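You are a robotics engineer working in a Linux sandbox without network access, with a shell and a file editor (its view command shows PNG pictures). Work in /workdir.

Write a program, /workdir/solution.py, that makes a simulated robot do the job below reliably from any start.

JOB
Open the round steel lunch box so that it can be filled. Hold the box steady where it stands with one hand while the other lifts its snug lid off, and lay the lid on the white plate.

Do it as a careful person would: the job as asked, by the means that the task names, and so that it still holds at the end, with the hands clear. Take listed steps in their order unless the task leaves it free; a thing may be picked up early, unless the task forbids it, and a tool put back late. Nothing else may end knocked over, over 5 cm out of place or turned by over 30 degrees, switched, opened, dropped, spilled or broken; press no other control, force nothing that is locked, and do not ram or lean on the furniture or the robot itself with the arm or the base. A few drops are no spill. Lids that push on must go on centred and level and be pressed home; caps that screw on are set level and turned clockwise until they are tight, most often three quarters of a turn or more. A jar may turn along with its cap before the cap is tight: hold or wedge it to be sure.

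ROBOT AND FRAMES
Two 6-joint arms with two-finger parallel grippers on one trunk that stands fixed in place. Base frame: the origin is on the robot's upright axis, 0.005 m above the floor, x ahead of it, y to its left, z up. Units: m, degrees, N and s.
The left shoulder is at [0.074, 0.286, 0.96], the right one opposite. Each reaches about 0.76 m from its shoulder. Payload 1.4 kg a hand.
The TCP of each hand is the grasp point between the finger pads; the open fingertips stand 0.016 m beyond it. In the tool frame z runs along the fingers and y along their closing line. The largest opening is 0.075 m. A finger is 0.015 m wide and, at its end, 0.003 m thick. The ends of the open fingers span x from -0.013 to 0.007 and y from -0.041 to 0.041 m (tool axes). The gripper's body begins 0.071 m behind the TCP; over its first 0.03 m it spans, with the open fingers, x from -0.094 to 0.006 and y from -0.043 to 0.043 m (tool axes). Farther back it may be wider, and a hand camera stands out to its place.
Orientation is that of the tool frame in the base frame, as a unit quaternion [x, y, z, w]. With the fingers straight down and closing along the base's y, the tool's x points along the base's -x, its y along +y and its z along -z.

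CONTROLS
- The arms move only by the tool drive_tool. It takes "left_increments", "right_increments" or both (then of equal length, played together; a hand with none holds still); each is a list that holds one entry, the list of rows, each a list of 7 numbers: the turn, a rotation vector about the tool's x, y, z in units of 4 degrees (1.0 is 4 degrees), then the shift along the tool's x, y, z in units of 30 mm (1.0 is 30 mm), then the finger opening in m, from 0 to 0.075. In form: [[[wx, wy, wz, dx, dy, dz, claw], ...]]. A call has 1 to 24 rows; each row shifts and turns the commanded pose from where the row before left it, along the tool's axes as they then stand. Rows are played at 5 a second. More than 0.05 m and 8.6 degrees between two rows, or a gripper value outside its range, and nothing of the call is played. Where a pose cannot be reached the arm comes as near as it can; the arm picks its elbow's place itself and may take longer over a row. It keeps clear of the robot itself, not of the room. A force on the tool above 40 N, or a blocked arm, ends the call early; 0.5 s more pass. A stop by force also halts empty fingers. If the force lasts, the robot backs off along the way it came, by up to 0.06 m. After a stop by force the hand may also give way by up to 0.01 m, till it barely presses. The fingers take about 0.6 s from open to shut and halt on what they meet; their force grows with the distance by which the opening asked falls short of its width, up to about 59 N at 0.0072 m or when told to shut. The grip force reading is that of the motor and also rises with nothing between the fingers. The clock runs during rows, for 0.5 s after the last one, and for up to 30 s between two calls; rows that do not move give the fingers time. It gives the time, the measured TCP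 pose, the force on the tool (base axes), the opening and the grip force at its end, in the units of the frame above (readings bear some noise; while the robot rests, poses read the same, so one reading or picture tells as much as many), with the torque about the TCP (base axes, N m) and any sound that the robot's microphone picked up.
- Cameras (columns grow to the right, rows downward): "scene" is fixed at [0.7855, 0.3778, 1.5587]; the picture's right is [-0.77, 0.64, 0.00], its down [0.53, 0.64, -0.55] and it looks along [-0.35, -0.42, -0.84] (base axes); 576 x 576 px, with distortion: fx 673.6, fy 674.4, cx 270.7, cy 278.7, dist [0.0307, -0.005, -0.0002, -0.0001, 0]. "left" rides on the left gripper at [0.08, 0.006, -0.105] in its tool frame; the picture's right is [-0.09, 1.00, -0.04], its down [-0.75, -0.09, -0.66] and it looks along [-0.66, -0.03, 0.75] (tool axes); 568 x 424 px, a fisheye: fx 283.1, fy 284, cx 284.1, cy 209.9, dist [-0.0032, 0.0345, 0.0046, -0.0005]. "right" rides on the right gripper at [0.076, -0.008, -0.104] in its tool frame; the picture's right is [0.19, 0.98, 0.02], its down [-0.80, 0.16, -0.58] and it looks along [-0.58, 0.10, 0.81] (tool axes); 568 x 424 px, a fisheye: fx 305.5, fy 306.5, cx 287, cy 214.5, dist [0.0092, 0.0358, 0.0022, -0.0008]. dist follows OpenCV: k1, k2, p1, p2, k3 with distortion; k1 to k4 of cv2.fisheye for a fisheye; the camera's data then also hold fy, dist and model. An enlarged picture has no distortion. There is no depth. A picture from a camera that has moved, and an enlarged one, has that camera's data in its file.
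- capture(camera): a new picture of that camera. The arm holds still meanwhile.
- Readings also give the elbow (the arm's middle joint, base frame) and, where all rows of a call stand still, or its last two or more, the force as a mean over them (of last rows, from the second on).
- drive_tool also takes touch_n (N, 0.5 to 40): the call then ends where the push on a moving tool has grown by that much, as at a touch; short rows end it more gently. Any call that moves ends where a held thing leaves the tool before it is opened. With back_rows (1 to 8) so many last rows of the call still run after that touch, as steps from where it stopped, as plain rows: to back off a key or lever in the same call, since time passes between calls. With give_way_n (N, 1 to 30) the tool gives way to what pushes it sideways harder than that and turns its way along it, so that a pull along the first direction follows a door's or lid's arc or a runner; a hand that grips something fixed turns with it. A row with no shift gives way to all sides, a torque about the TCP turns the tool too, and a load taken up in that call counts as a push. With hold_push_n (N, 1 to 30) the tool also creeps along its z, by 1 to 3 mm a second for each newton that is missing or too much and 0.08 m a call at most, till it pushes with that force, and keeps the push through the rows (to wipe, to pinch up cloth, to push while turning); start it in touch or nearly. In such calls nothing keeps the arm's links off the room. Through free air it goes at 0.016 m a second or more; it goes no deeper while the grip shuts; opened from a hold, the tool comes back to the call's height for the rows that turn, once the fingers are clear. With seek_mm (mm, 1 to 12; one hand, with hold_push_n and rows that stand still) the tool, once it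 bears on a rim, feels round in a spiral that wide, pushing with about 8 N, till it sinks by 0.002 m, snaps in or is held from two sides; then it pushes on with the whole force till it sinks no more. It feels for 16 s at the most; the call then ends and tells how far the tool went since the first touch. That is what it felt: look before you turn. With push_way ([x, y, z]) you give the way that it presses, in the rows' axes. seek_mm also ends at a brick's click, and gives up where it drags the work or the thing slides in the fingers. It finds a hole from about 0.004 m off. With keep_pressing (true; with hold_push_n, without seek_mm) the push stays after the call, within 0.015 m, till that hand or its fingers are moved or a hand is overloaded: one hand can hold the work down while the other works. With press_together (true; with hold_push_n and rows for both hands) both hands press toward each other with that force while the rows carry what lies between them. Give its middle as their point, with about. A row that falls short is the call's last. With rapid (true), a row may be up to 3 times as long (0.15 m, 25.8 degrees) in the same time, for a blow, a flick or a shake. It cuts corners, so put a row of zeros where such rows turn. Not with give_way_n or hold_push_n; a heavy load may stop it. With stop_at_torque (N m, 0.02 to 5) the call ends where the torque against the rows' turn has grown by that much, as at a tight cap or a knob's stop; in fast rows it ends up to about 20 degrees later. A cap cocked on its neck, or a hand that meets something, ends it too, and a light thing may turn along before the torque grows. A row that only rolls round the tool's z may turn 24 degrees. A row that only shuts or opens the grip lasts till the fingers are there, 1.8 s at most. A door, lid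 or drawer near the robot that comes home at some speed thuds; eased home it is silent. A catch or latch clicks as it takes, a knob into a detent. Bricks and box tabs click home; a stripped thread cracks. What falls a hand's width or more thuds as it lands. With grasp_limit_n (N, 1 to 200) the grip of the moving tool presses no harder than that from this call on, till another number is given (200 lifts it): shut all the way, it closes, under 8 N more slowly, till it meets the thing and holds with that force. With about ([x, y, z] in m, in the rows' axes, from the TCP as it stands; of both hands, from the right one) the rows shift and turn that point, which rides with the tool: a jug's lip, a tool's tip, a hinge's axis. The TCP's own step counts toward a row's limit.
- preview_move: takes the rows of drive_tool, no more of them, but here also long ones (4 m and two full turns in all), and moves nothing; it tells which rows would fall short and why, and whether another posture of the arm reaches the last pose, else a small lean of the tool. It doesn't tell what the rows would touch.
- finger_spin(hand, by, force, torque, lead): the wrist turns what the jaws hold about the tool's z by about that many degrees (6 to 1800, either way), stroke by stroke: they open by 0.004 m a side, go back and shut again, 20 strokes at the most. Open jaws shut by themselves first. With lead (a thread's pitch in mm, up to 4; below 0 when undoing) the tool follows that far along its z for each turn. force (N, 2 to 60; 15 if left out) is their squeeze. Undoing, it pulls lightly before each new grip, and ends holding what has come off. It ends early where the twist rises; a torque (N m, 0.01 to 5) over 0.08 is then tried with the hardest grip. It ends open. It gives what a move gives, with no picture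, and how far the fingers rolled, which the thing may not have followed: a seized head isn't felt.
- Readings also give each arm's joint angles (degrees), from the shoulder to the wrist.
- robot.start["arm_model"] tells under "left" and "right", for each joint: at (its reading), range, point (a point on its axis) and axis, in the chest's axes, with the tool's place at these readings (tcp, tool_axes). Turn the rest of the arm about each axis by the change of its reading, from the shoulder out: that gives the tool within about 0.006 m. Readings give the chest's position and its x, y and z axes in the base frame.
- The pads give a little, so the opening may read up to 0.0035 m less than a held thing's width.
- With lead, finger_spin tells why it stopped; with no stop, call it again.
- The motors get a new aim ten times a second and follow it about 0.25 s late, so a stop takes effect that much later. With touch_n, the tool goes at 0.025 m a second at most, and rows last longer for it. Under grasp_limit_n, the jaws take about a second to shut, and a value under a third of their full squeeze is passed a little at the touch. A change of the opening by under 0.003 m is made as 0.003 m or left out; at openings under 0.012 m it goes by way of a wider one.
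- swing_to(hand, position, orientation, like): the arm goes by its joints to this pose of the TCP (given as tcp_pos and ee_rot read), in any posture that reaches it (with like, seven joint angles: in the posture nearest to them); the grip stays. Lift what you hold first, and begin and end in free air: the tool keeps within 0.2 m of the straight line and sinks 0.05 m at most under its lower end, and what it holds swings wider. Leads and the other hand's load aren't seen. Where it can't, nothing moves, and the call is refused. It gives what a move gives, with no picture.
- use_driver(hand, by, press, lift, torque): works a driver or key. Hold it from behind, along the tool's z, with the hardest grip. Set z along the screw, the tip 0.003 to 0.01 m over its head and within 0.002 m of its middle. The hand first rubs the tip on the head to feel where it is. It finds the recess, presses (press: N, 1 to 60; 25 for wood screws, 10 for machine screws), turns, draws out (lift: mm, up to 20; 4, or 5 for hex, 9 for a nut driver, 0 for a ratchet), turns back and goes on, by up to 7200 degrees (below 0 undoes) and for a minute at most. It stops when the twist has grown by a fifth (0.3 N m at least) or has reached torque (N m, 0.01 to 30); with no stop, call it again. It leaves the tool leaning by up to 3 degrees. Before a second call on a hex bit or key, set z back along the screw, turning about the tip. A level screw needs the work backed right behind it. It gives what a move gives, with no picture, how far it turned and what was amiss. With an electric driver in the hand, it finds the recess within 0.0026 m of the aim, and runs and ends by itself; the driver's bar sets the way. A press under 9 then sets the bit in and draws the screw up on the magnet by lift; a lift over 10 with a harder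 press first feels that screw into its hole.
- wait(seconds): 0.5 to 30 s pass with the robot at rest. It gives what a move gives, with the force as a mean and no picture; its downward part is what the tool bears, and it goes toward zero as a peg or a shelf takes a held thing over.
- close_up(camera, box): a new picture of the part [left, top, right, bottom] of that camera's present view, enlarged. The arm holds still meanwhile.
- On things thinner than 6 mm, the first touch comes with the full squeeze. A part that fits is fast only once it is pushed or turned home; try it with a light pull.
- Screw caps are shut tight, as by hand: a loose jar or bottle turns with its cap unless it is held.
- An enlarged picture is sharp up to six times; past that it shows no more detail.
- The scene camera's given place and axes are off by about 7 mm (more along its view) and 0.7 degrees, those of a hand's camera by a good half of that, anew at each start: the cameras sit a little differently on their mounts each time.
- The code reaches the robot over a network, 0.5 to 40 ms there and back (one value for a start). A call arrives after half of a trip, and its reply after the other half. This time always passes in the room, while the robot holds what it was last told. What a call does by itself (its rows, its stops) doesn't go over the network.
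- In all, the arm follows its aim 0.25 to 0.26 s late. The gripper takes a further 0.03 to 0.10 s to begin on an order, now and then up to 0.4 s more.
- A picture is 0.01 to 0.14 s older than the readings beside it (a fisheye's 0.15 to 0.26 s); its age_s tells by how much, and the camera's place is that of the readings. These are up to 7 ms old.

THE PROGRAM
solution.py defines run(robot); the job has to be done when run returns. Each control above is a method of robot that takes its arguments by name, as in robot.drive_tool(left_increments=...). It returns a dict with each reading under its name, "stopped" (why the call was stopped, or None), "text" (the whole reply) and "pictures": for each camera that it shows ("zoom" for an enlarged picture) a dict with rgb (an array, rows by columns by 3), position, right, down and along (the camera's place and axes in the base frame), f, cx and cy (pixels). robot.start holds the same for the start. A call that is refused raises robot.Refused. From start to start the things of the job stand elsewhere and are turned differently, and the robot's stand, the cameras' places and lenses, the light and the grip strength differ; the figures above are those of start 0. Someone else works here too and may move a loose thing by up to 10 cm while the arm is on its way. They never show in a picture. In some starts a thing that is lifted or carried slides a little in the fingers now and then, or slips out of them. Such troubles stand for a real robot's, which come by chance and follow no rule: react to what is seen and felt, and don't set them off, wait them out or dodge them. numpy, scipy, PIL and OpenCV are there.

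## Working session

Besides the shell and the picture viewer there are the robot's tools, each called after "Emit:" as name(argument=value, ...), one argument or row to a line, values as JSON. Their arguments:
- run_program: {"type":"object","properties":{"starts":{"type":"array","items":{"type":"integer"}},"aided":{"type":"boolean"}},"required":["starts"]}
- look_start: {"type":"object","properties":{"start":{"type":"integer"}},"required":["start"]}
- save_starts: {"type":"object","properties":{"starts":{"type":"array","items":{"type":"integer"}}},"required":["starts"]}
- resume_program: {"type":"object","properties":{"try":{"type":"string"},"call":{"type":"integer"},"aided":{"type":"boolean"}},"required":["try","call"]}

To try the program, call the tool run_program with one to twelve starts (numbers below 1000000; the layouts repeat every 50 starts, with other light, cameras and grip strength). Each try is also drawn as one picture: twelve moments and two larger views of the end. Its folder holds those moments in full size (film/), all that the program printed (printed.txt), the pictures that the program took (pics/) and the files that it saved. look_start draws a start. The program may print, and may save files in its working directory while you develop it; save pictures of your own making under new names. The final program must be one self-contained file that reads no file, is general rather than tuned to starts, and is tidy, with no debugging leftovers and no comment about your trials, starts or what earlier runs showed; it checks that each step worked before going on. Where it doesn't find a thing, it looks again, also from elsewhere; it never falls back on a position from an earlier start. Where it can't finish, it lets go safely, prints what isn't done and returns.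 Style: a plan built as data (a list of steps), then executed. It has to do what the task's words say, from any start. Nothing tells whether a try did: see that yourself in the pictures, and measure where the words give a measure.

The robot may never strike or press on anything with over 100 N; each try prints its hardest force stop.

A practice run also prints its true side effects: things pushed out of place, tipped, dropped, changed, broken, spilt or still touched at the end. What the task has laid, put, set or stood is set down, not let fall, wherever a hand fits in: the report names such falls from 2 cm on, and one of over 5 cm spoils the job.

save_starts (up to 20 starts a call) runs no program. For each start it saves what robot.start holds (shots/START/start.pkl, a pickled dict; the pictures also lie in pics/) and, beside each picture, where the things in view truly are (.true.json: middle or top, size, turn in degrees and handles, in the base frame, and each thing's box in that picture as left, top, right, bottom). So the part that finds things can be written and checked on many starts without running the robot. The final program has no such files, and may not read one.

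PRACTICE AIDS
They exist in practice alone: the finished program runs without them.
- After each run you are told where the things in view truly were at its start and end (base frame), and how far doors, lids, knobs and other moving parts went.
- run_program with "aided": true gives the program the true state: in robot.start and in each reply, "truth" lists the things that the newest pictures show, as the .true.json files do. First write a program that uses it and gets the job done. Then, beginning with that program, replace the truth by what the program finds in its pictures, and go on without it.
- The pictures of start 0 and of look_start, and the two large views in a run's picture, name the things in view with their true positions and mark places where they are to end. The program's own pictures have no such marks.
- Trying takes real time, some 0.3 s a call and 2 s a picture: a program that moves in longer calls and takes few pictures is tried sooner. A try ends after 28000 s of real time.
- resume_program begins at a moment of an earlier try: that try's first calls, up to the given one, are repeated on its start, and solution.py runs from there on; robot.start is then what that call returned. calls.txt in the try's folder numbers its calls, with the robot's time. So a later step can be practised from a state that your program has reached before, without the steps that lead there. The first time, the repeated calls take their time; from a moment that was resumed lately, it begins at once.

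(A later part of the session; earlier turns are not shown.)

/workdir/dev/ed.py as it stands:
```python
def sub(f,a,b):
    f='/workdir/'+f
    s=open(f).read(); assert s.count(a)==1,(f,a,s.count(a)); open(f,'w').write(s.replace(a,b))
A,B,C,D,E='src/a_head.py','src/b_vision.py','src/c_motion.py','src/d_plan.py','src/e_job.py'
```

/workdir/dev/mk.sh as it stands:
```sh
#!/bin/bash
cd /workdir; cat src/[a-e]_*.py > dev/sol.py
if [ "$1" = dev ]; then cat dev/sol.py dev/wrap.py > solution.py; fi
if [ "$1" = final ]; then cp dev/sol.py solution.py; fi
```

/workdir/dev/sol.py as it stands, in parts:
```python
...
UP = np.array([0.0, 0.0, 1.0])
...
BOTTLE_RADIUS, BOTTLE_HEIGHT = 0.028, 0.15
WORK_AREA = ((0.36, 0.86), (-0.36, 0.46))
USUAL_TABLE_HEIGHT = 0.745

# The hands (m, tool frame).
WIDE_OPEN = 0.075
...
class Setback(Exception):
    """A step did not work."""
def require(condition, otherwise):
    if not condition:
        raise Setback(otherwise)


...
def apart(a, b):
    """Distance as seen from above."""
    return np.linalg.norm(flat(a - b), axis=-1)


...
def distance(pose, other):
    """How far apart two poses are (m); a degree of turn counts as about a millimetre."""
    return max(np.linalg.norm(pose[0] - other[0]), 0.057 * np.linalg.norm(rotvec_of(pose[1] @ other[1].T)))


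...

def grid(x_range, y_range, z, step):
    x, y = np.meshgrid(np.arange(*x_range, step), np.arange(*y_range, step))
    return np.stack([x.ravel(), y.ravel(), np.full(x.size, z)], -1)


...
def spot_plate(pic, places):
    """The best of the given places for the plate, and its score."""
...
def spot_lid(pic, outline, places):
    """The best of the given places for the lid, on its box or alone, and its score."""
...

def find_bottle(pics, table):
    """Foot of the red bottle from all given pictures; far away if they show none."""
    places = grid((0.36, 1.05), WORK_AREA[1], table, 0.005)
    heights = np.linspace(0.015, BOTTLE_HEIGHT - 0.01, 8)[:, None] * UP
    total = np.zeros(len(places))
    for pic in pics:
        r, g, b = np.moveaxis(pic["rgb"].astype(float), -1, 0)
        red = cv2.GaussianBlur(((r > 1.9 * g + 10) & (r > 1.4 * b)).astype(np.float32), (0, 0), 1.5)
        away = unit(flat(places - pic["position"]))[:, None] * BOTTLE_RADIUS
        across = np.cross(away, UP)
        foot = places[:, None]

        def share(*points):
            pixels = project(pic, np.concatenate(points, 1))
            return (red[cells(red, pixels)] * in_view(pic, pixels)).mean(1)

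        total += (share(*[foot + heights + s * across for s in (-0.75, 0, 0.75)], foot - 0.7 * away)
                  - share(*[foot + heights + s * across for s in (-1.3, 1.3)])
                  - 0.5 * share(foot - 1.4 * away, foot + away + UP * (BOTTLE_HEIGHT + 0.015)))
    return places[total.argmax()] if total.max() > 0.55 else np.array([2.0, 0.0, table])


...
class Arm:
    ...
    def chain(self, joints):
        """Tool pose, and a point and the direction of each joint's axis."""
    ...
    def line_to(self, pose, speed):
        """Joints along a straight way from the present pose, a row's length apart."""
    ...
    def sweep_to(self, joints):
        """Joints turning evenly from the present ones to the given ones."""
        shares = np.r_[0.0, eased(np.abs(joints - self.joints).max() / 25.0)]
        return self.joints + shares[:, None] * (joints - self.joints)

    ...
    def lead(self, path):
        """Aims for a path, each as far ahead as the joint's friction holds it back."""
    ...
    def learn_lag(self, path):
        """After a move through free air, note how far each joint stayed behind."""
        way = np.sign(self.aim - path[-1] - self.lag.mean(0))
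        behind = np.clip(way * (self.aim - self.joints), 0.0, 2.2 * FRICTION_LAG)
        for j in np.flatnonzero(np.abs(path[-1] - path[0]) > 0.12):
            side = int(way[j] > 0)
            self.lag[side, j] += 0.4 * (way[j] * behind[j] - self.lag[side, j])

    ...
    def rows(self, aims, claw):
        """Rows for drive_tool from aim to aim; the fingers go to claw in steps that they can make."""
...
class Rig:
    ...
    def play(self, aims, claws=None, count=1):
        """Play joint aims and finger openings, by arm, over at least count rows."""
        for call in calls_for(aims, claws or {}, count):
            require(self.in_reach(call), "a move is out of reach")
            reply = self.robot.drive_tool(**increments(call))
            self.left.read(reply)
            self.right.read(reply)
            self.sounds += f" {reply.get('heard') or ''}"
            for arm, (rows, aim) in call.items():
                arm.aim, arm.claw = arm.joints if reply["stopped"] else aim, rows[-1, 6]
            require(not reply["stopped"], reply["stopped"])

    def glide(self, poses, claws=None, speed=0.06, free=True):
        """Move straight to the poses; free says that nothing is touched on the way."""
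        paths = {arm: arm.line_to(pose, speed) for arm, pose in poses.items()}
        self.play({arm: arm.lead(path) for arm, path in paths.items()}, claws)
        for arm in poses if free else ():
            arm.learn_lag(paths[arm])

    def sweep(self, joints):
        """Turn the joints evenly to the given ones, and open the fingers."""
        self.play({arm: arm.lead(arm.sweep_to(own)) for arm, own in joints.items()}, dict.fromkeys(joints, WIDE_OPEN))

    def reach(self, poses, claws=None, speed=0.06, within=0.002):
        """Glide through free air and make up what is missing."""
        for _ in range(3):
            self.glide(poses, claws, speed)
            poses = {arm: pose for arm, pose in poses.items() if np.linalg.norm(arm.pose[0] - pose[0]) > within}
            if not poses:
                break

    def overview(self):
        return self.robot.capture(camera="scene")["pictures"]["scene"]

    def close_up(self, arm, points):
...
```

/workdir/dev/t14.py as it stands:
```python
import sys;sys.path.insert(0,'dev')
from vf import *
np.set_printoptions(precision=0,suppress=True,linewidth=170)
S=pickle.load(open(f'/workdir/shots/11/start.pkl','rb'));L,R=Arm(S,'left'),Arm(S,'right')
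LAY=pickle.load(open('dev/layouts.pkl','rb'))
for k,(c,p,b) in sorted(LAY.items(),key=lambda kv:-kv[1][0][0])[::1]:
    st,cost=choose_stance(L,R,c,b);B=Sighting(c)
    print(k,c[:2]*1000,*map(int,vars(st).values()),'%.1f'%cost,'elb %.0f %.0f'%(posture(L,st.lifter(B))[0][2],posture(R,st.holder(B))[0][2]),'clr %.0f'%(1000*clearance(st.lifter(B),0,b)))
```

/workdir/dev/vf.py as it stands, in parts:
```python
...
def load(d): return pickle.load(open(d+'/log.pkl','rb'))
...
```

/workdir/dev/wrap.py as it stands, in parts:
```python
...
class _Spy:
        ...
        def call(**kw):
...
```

```bash
cd /workdir && cat runs/*/texts.txt 2>/dev/null | grep -i -E "stop" | sed -E 's/^#[0-9]+ //; s/[0-9.]+/N/g' | sort | uniq -c | sort -rn | cut -c1-420 | head -8
cat > dev/t17.py <<'EOF'
# box displacement by stage
import pickle,glob,sys,numpy as np
for a in sys.argv[1:]:
  n,_,st=a.partition('s')
  for d in sorted(glob.glob(f'/workdir/runs/{int(n):03d}_start{st or "*"}'),key=lambda d:int(d.split('start')[-1])):
    L=pickle.load(open(d+'/log.pkl','rb'));b0=None;o={}
    for e in L:
        t=e['truth'].get('steel lunch box')
        if not t: continue
        c=np.array(t['centre']); b0=c if b0 is None else b0
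        o[e['tag'].split('/')[0]]='%.0f,%.0f'%tuple((c-b0)[:2]*1000)
    print(d.split('start')[-1],np.round(b0[:2],2),' '.join(f'{k[:5]} {v}' for k,v in o.items() if k in('close_in','check_hold','pry','slip_under','lift','inspect')))
EOF
python3 dev/t17.py 35; python3 - <<'EOF'
import pickle,json,numpy as np
R=[]
for s in range(30):
    T={}
    for c in('scene','left','right'):
        for t in json.load(open(f'/workdir/shots/{s}/pics/000_{c}.true.json'))['things']: T[t['name']]=t
    if s==0: print({k:(v['centre'],v['size']) for k,v in T.items()})
    k=[n for n in T if 'nozzle' in n or 'ketchup' in n]
    R.append([*T['steel lunch box']['centre'][:2],*T['snack plate']['centre'][:2],*(T[k[0]]['centre'] if k else [np.nan]*3)])
print(np.nanpercentile(R,[0,25,50,75,100],axis=0).round(2))
EOF
```

```text
    103 ['stopped', 'text', 'clock', 'left_tcp_pos', 'left_ee_rot', 'left_contact_force', 'left_wrist_torque', 'left_grip_width', 'left_grip_force', 'left_joint angles', 'left_elbow', 'right_tcp_pos', 'right_ee_rot', 'right_contact_force', 'right_wrist_torque', 'right_grip_width', 'right_grip_force', 'right_joint angles', 'right_elbow', "left joints allow a turn about the tool's z of", "right joints allow a turn abou
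     26 stops so far: N
     10 ['stopped', 'text', 'clock', 'left_tcp_pos', 'left_ee_rot', 'left_contact_force', 'left_mean force', 'left_wrist_torque', 'left_grip_width', 'left_grip_force', 'left_joint angles', 'left_elbow', 'right_tcp_pos', 'right_ee_rot', 'right_contact_force', 'right_mean force', 'right_wrist_torque', 'right_grip_width', 'right_grip_force', 'right_joint angles', 'right_elbow', "right joints allow a turn about the tool'
      8 ['stopped', 'text', 'clock', 'left_tcp_pos', 'left_ee_rot', 'left_contact_force', 'left_wrist_torque', 'left_grip_width', 'left_grip_force', 'left_joint angles', 'left_elbow', 'right_tcp_pos', 'right_ee_rot', 'right_contact_force', 'right_wrist_torque', 'right_grip_width', 'right_grip_force', 'right_joint angles', 'right_elbow', "right joints allow a turn about the tool's z of", 'chest position', 'chest axes'
      8 ['stopped', 'text', 'clock', 'left_tcp_pos', 'left_ee_rot', 'left_contact_force', 'left_wrist_torque', 'left_grip_width', 'left_grip_force', 'left_joint angles', 'left_elbow', 'right_tcp_pos', 'right_ee_rot', 'right_contact_force', 'right_wrist_torque', 'right_grip_width', 'right_grip_force', 'right_joint angles', 'right_elbow', "left joints allow a turn about the tool's z of", "right joints allow a turn abou
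      8 ['stopped', 'text', 'clock', 'left_tcp_pos', 'left_ee_rot', 'left_contact_force', 'left_mean force', 'left_wrist_torque', 'left_grip_width', 'left_grip_force', 'left_joint angles', 'left_elbow', 'right_tcp_pos', 'right_ee_rot', 'right_contact_force', 'right_mean force', 'right_wrist_torque', 'right_grip_width', 'right_grip_force', 'right_joint angles', 'right_elbow', "left joints allow a turn about the tool's
      6 ['stopped', 'text', 'clock', 'left_tcp_pos', 'left_ee_rot', 'left_contact_force', 'left_wrist_torque', 'left_grip_width', 'left_grip_force', 'left_joint angles', 'left_elbow', 'right_tcp_pos', 'right_ee_rot', 'right_contact_force', 'right_wrist_torque', 'right_grip_width', 'right_grip_force', 'right_joint angles', 'right_elbow', "left joints allow a turn about the tool's z of", 'chest position', 'chest axes',
      5 ['stopped', 'text', 'clock', 'left_tcp_pos', 'left_ee_rot', 'left_contact_force', 'left_wrist_torque', 'left_grip_width', 'left_grip_force', 'left_joint angles', 'left_elbow', 'right_tcp_pos', 'right_ee_rot', 'right_contact_force', 'right_wrist_torque', 'right_grip_width', 'right_grip_force', 'right_joint angles', 'right_elbow', "left joints allow a turn about the tool's z of", "right joints allow a turn abou
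16 [0.51 0.  ] close 0,0 check 2,0 pry 4,0 slip_ 6,-2 lift 6,-1 inspe 6,-1
17 [0.6  0.03] close 0,0 check 0,-3 pry 1,-4 slip_ 2,-4 lift 2,-4 inspe 1,-3
18 [0.61 0.07] close 0,0 check 0,-1 pry 1,-2 slip_ 1,-2 lift 1,-2 inspe 1,-2
21 [ 0.58 -0.02] close 1,-2 check -1,-2 pry 1,-2 slip_ 1,-2
23 [ 0.65 -0.07] close 0,0 check 2,-1 pry 4,-2 slip_ 5,-2 lift 5,-2 inspe 5,-1
24 [ 0.58 -0.05] close 0,0 check 0,-1 pry 0,-1 slip_ 1,-2 lift 1,-2 inspe 0,-1
25 [ 0.57 -0.13] close 0,0 check 2,-1 pry 2,-3 slip_ 1,-2 lift 1,-2 inspe 0,-1
26 [0.66 0.01] close -1,0 check 2,-1 pry 1,0 slip_ 3,12 lift 2,13 inspe 2,14
27 [ 0.59 -0.02] close 0,0 check 0,-1 pry 1,-1 slip_ 2,-2 lift 1,0 inspe 0,1
28 [0.54 0.03] close 0,0 check -1,-3 pry 0,-3 slip_ 1,-2 lift 1,-2 inspe 1,-2
29 [0.6  0.03] close 0,0 check 2,6 pry 3,5 slip_ 5,4 lift 3,6 inspe 2,7
111 [ 0.72 -0.05] close -17,47 check -2,-1
{'steel lunch box': ([0.601, -0.083, 0.79], [0.11, 0.11, 0.1]), 'snack plate': ([0.572, 0.115, 0.749], [0.21, 0.2, 0.019]), 'lunch box lid': ([0.601, -0.083, 0.848], [0.114, 0.114, 0.014])}
[[ 0.51 -0.15  0.49  0.1   0.7  -0.03  0.93]
 [ 0.58 -0.07  0.53  0.14  0.71  0.05  0.93]
 [ 0.61 -0.03  0.55  0.21  0.72  0.09  0.93]
 [ 0.66  0.02  0.56  0.23  0.73  0.11  0.93]
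 [ 0.72  0.07  0.61  0.28  0.74  0.12  0.94]]
```

```bash
cd /workdir && cat runs/0[2-3]*/trace.txt 2>/dev/null | grep -E "^[0-9]+ .* g[0-9]+ [a-zA-Z]" | sed -E 's/.* g[0-9]+ ([a-zA-Z])/\1/; s/[0-9.]+/N/g' | sort | uniq -c | sort -rn | cut -c1-300 | head -8; grep -h -A1 "stops so far" runs/*/texts.txt | head -4 | cut -c1-200; cat runs/035_start21/texts.txt | sed -E 's/^#[0-9]+ //; s/[0-9.]+/N/g' | sort | uniq -c | sort -rn | cut -c1-200 | head
```

```text
      3 stopped in row N (left hand): the arm was blocked (arm near the other arm); the commanded pose is now the measured one
      2 stopped in row N (right hand): the held thing left the tool; the commanded pose is now the measured one
      2 stopped in row N (left hand): the held thing left the tool; the commanded pose is now the measured one
      2 stopped in row N (left hand): the arm was blocked (hand on something outside); the commanded pose is now the measured one
#19 ['stopped', 'text', 'clock', 'left_tcp_pos', 'left_ee_rot', 'left_contact_force', 'left_wrist_torque', 'left_grip_width', 'left_grip_force', 'left_joint angles', 'left_elbow', 'right_tcp_pos', 'ri
clock: 23.4
--
stops so far: 1
      1 stopped in row N (left hand): the held thing left the tool; the commanded pose is now the measured one
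      1 heard: pop
```

View /workdir/shots/111/pics/000_scene.png

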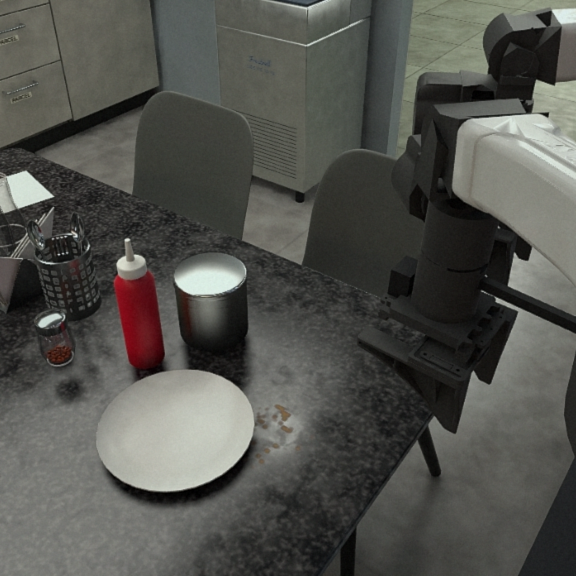

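```bash
cd /workdir/dev && cat > t18.py <<'EOF'
from sol import *
import pickle,json,time,glob,sys
from multiprocessing import Pool
np.set_printoptions(precision=3,suppress=True,linewidth=160)
def one(s):
    d=pickle.load(open(f'../shots/{s}/start.pkl','rb'));T={}
    for c in('scene','left','right'):
        for t in json.load(open(f'../shots/{s}/pics/000_{c}.true.json'))['things']: T[t['name']]=np.array(t['centre'])
    B=T['steel lunch box']+[0,0,.05]; P=T['snack plate']+[0,0,.0095];o=[]
    for c in('left','right'):
        pic=d['pictures'][c]
        p,ps=spot_plate(pic,grid(*WORK_AREA,0.745+0.019,0.004))
        G=grid(*WORK_AREA,0.845,0.003)
        b,bs=spot_lid(pic,box_outline,G[apart(G,P)>0.12])
        o+=[apart(p,P),ps,apart(b,B),bs]
    return o
r=np.array(Pool(2).map(one,range(0,30,2)));print(r)
def two(d):
    L=pickle.load(open(d+'/log.pkl','rb'));E=[e for e in L if e['tag'].startswith('inspect')]
    if not E: return
    pic=E[0]['pic'];T={k:np.array(v['centre']) for k,v in E[0]['truth'].items()}
    p,ps=spot_plate(pic,grid(*WORK_AREA,0.745+0.019,0.004))
    G=grid(*WORK_AREA,0.749,0.003);G=G[apart(G,T['steel lunch box'])>0.1]
    l,ls=spot_lid(pic,lid_outline,G)
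    l2,ls2=spot_lid(L[0]['pic'],lid_outline,G)
    G=grid(*WORK_AREA,0.845,0.003);G=G[apart(G,T['steel lunch box'])<0.06]
    _,s3=spot_lid(pic,lid_outline,G);_,s4=spot_lid(L[0]['pic'],lid_outline,G)
    return d[-3:]+' plate %.2f lid %.2f false %.2f open-box %.2f shut-box %.2f'%(ps,ls,ls2,s3,s4)+' off %s true %s'%((l-p)[:2],(T['lunch box lid']-T['snack plate'])[:2])
for l in Pool(2).map(two,sorted(glob.glob('../runs/03[35]_*'))):
    if l: print(l)
EOF
python3 t18.py
```

```text
[[0.042 0.439 0.24  0.269 0.217 0.131 0.014 0.47 ]
 [0.037 0.238 0.272 0.28  0.048 0.343 0.3   0.325]
 [0.017 0.585 0.4   0.229 0.077 0.381 0.211 0.293]
 [0.165 0.191 0.019 0.441 0.022 0.751 0.473 0.315]
 [0.035 0.236 0.262 0.308 0.006 0.418 0.012 0.636]
 [0.019 0.344 0.173 0.326 0.108 0.221 0.017 0.312]
 [0.023 0.151 0.024 0.326 0.013 0.252 0.007 0.371]
 [0.026 0.335 0.254 0.263 0.09  0.262 0.014 0.366]
 [0.006 0.379 0.007 0.359 0.076 0.237 0.04  0.451]
 [0.031 0.342 0.073 0.243 0.014 0.684 0.375 0.263]
 [0.02  0.187 0.013 0.293 0.073 0.476 0.267 0.316]
 [0.018 0.365 0.126 0.193 0.06  0.488 0.32  0.233]
 [0.008 0.21  0.026 0.31  0.031 0.253 0.018 0.36 ]
 [0.018 0.235 0.006 0.3   0.087 0.277 0.036 0.361]
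 [0.003 0.332 0.065 0.265 0.023 0.614 0.182 0.315]]
t14 plate 0.58 lid 0.59 false 0.41 open-box 0.47 shut-box 0.67 off [-0.059 -0.342] true [-0.001  0.   ]
t15 plate 0.63 lid 0.52 false 0.37 open-box 0.38 shut-box 0.45 off [-0.002 -0.005] true [-0.003 -0.003]
t19 plate 0.60 lid 0.39 false 0.29 open-box 0.42 shut-box 0.64 off [-0.002 -0.007] true [ 0.    -0.001]
rt2 plate 0.52 lid 0.64 false 0.47 open-box 0.40 shut-box 0.55 off [ 0.135 -0.305] true [0.001 0.001]
t16 plate 0.64 lid 0.58 false 0.55 open-box 0.30 shut-box 0.49 off [-0.005  0.   ] true [-0.002  0.001]
t17 plate 0.58 lid 0.49 false 0.26 open-box 0.43 shut-box 0.71 off [-0.002 -0.005] true [ 0.002 -0.001]
t18 plate 0.50 lid 0.48 false 0.43 open-box 0.44 shut-box 0.66 off [-0.008 -0.005] true [-0.006 -0.003]
t23 plate 0.55 lid 0.54 false 0.24 open-box 0.44 shut-box 0.69 off [-0.003 -0.006] true [ 0.003 -0.007]
t24 plate 0.58 lid 0.48 false 0.29 open-box 0.37 shut-box 0.54 off [0.001 0.   ] true [0.002 0.001]
t25 plate 0.57 lid 0.48 false 0.47 open-box 0.38 shut-box 0.47 off [ 0.004 -0.004] true [ 0.002 -0.001]
t26 plate 0.57 lid 0.57 false 0.28 open-box 0.35 shut-box 0.58 off [-0.002 -0.006] true [-0.002 -0.003]
t27 plate 0.62 lid 0.48 false 0.29 open-box 0.56 shut-box 0.73 off [-0.006 -0.007] true [ 0.001 -0.003]
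t28 plate 0.45 lid 0.47 false 0.26 open-box 0.39 shut-box 0.52 off [-0.006 -0.003] true [-0.003  0.   ]
t29 plate 0.49 lid 0.52 false 0.25 open-box 0.40 shut-box 0.52 off [-0.001  0.   ] true [0.001 0.004]
```

```bash
cd /workdir/dev && cat t7.py && python3 t7.py 35 33 2>&1 | grep -i slip | cut -c1-150; python3 t14.py | cut -c1-70
```

```text
import sys,os,re
sys.path.insert(0,os.path.dirname(__file__))
from vf import *
from multiprocessing import Pool
def job(a):
    d,i=a;e=load(d)[i];name,kw,g,r=e['fits'][-1]
    s=fit_loose_lid(e['pic'],Sighting(g['centre'],g['tilt']),kw['way'],(0,.005,.01))
    T=e['truth'];dl=(np.array(T['lunch box lid']['centre'])-T['steel lunch box']['centre'])*1000
    return f"{d.split('/')[-1]}:{i} true {dl.round()} t{T['lunch box lid']['tilt']}/{T['steel lunch box']['tilt']} fit {(s.shape*1000).round(1)} {s.score:.2f}"
if __name__=='__main__':
    J=[(d,i) for a in sys.argv[1:] for d in runs(a) for i,e in enumerate(load(d)) if e['fits'] and e['fits'][-1][0]=='loose_outline']
    print('\n'.join(Pool(2).map(job,J)))Traceback (most recent call last):
  File "/workdir/dev/t14.py", line 5, in <module>
    LAY=pickle.load(open('dev/layouts.pkl','rb'))
                    ~~~~^^^^^^^^^^^^^^^^^^^^^^^^
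FileNotFoundError: [Errno 2] No such file or directory: 'dev/layouts.pkl'
```

```bash
cd /workdir && sed -i "s/=='loose_outline'\]/=='loose_outline' and 'slip' in e['tag']]/; s/(0,.005,.01))/(0,.005,.01,.015))/" dev/t7.py && python3 dev/t7.py 35 33 2>&1 | cut -c5-80; python3 dev/t14.py | cut -c1-62 | paste - -
```

```text
start16:20 true [ 0. -2. 63.] t7/0 fit [ 3.  -5.   9.9] 0.39
start17:17 true [-1. -6. 63.] t6/0 fit [-3.4 -5.2 10.7] 0.37
start18:16 true [-1. -5. 62.] t6/0 fit [-9.5 -5.5  8.9] 0.37
start21:24 true [ 3. -1. 57.] t0/0 fit [ 1.8  0.3 16.8] 0.32
start23:19 true [-1. -7. 62.] t6/0 fit [-1.9  8.3 10.9] 0.35
start24:16 true [ 2. -4. 62.] t6/0 fit [ 1.3 -0.1 12.1] 0.40
start25:17 true [ 0. -1. 62.] t6/0 fit [-0.  -1.2  9.8] 0.42
start26:29 true [-3. -5. 60.] t4/0 fit [-4.  -2.3  5.6] 0.40
start27:18 true [ 0. -1. 63.] t6/0 fit [-2.9 -0.3  9.3] 0.38
start28:15 true [-1. -5. 62.] t6/0 fit [-3.2  4.1 10.3] 0.44
start29:19 true [ 0. -1. 63.] t6/0 fit [ 0.3 -1.   4.8] 0.40
start2:16 true [-2. -6. 63.] t7/0 fit [-1.7 -5.3 17.9] 0.36
start12:19 true [ 0. -3. 64.] t7/0 fit [-8.1  1.6 11.6] 0.43
start13:16 true [-1. -2. 63.] t5/0 fit [-2.7 -5.1  7.2] 0.40
start14:15 true [-1. -4. 62.] t6/0 fit [-2.5  9.9 15.7] 0.38
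start15:16 true [ 0. -5. 63.] t7/0 fit [-3.8 -2.3 10.6] 0.41
start19:16 true [ 0. -2. 62.] t5/0 fit [ 0.4 -1.2 10.3] 0.37
11 [717. -53.] -72 -50 0 68 8.6 elb 43 35 clr 30	5 [705. -54.] -75 -53 0 70 5.3 elb 45 39 clr 37
22 [688. -39.] -75 -53 0 72 4.7 elb 56 47 clr 24	20 [675.  49.] -84 -62 0 72 1.9 elb 48 47 clr 101
2 [672.  19.] -84 -62 0 74 1.6 elb 47 49 clr 49	9 [665.  55.] -84 -62 0 74 1.3 elb 56 48 clr 43
26 [662.  12.] -81 -63 0 76 1.0 elb 55 51 clr 79	19 [ 656. -114.] -81 -59 0 76 1.4 elb 50 51 clr 112
23 [653. -73.] -81 -63 0 78 0.9 elb 51 51 clr 125	1 [ 646. -147.] -81 -59 0 76 1.5 elb 49 51 clr 87
4 [634. -73.] -84 -66 0 80 0.3 elb 57 56 clr 97	13 [622. -61.] -87 -69 0 82 0.1 elb 58 57 clr 46
3 [620. -35.] -81 -63 0 84 0.3 elb 72 54 clr 45	18 [613.  69.] -84 -66 0 84 0.2 elb 75 54 clr 71
6 [610. -32.] -90 -72 0 84 0.1 elb 60 60 clr 99	15 [610. -19.] -90 -72 0 84 0.1 elb 60 61 clr 109
29 [602.  30.] -87 -69 0 86 0.1 elb 72 59 clr 123	0 [601. -83.] -90 -72 0 84 0.1 elb 58 60 clr 182
17 [601.  26.] -87 -69 0 86 0.1 elb 73 60 clr 92	27 [594. -21.] -90 -72 0 86 0.1 elb 68 63 clr 87
24 [581. -51.] -93 -75 0 84 0.1 elb 66 74 clr 118	14 [ 580. -152.] -90 -72 0 84 0.2 elb 60 55 clr 107
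21 [576. -21.] -90 -72 0 86 0.1 elb 75 72 clr 79	25 [ 572. -128.] -93 -75 0 80 0.1 elb 60 79 clr 86
12 [566. -14.] -90 -72 0 88 0.0 elb 80 72 clr 66	10 [548. -39.] -93 -75 0 84 0.1 elb 80 88 clr 193
28 [542.  27.] -87 -69 8 92 0.3 elb 95 73 clr 158	7 [533.  45.] -87 -69 8 92 0.3 elb 100 77 clr 167
8 [530. -96.] -99 -81 0 78 0.1 elb 71 102 clr 104	16 [507.   3.] -90 -72 8 90 0.4 elb 103 92 clr 129
```

```bash
cd /workdir && cp -r src src_ctx4 && python3 - <<'EOF'
import sys
sys.path.insert(0,'/workdir/dev')
from ed import *
sub(A,'''WORK_AREA = ((0.36, 0.86), (-0.36, 0.46))
USUAL_TABLE_HEIGHT = 0.745
''','''WORK_AREA = ((0.36, 0.90), (-0.36, 0.46))
TABLE = 0.745  # about; it only tells the search where to look
''')
sub(B,'''def grid(x_range, y_range, z, step):
    x, y = np.meshgrid(np.arange(*x_range, step), np.arange(*y_range, step))
    return np.stack([x.ravel(), y.ravel(), np.full(x.size, z)], -1)
''','''def grid(height, step):
    """Places all over the work area, at a height above the table."""
    x, y = np.meshgrid(*(np.arange(*limits, step) for limits in WORK_AREA))
    return np.stack([x.ravel(), y.ravel(), np.full(x.size, TABLE + height)], -1)
''')
sub(B,'''def find_bottle(pics, table):
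    """Foot of the red bottle from all given pictures; far away if they show none."""
    places = grid((0.36, 1.05), WORK_AREA[1], table, 0.005)
    heights = np.linspace(0.015, BOTTLE_HEIGHT - 0.01, 8)[:, None] * UP
    total = np.zeros(len(places))
''','''def find_bottle(pics, last):
    """Foot of the red bottle; it stays where it last was unless the pictures show it elsewhere."""
    places = np.vstack([last, grid(0.0, 0.005)])
    heights = np.linspace(0.015, BOTTLE_HEIGHT - 0.01, 8)[:, None] * UP
    total = np.r_[0.25, np.zeros(len(places) - 1)]
''')
sub(B,'''    return places[total.argmax()] if total.max() > 0.55 else np.array([2.0, 0.0, table])
''','''    return places[total.argmax()] if total.max() > 0.55 else last
''')
sub(C,'''            for arm, (rows, aim) in call.items():
                arm.aim, arm.claw = arm.joints if reply["stopped"] else aim, rows[-1, 6]
            require(not reply["stopped"], reply["stopped"])

    def glide(self, poses, claws=None, speed=0.06, free=True):
        """Move straight to the poses; free says that nothing is touched on the way."""
        paths = {arm: arm.line_to(pose, speed) for arm, pose in poses.items()}
        self.play({arm: arm.lead(path) for arm, path in paths.items()}, claws)
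        for arm in poses if free else ():
            arm.learn_lag(paths[arm])

    def sweep(self, joints):
        """Turn the joints evenly to the given ones, and open the fingers."""
        self.play({arm: arm.lead(arm.sweep_to(own)) for arm, own in joints.items()}, dict.fromkeys(joints, WIDE_OPEN))
''','''            for arm, (rows, aim) in call.items():
                arm.aim, arm.claw = aim, rows[-1, 6]
            if reply["stopped"]:
                self.left.aim, self.right.aim = self.left.joints, self.right.joints
                raise Setback(reply["stopped"])

    def follow(self, paths, claws):
        """Take the joints along their paths, and make sure that they got there."""
        self.play({arm: arm.lead(path) for arm, path in paths.items()}, claws)
        for arm, path in paths.items():
            if distance(arm.pose, arm.chain(path[-1])[0]) > 0.03:
                arm.aim = arm.joints
                raise Setback(f"the {arm.name} hand is not where it was sent")

    def glide(self, poses, claws=None, speed=0.06, free=True):
        """Move straight to the poses; free says that nothing is touched on the way."""
        paths = {arm: arm.line_to(pose, speed) for arm, pose in poses.items()}
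        self.follow(paths, claws)
        for arm in poses if free else ():
            arm.learn_lag(paths[arm])

    def sweep(self, joints, claws=None):
        """Turn the joints evenly to the given ones."""
        self.follow({arm: arm.sweep_to(own) for arm, own in joints.items()}, claws)
''')
sub(C,'''    def overview(self):
        return self.robot.capture(camera="scene")["pictures"]["scene"]
''','''    def picture(self, camera="scene"):
        return self.robot.capture(camera=camera)["pictures"][camera]
''')
EOF
cd dev && bash mk.sh && cat > t19.py <<'EOF'
from sol import *
import pickle,json,glob
np.set_printoptions(precision=3,suppress=True,linewidth=160)
R=[]
for s in list(range(30))+list(range(50,80)):
    d=pickle.load(open(f'../shots/{s}/start.pkl','rb'));T={}
    for c in('scene','left','right'):
        for t in json.load(open(f'../shots/{s}/pics/000_{c}.true.json'))['things']: T[t['name']]=np.array(t['centre'])
    far=np.array([2,0,.745])
    a=find_bottle(d['pictures'].values(),far);b=find_bottle([d['pictures']['scene']],far);c=find_bottle([d['pictures']['scene']],a)
    R.append([*a[:2],apart(a,b),apart(a,c),*( [apart(a,T['nozzle cap']),apart(b,T['nozzle cap'])] if 'nozzle cap' in T else [np.nan]*2)])
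R=np.array(R);print(np.nanpercentile(R,[0,25,50,75,90,100],axis=0)); print(R[R[:,3]>0.015])
EOF
python3 t19.py
```

```text
[[ 0.66  -0.12   0.     0.     0.004  0.009]
 [ 0.73  -0.02   0.01   0.     0.005  0.013]
 [ 0.758  0.063  0.014  0.     0.009  0.018]
 [ 0.775  0.11   0.028  0.     0.013  0.027]
 [ 0.796  0.12   1.281  0.015  0.024  0.661]
 [ 0.825  0.135  1.31   0.049  0.035  1.292]]
[[ 0.735  0.12   0.027  0.027    nan    nan]
 [ 0.805 -0.015  0.03   0.03     nan    nan]
 [ 0.79  -0.075  0.025  0.025    nan    nan]
 [ 0.765 -0.085  0.04   0.04     nan    nan]
 [ 0.66  -0.005  0.046  0.046    nan    nan]
 [ 0.815  0.025  0.049  0.049    nan    nan]]
```

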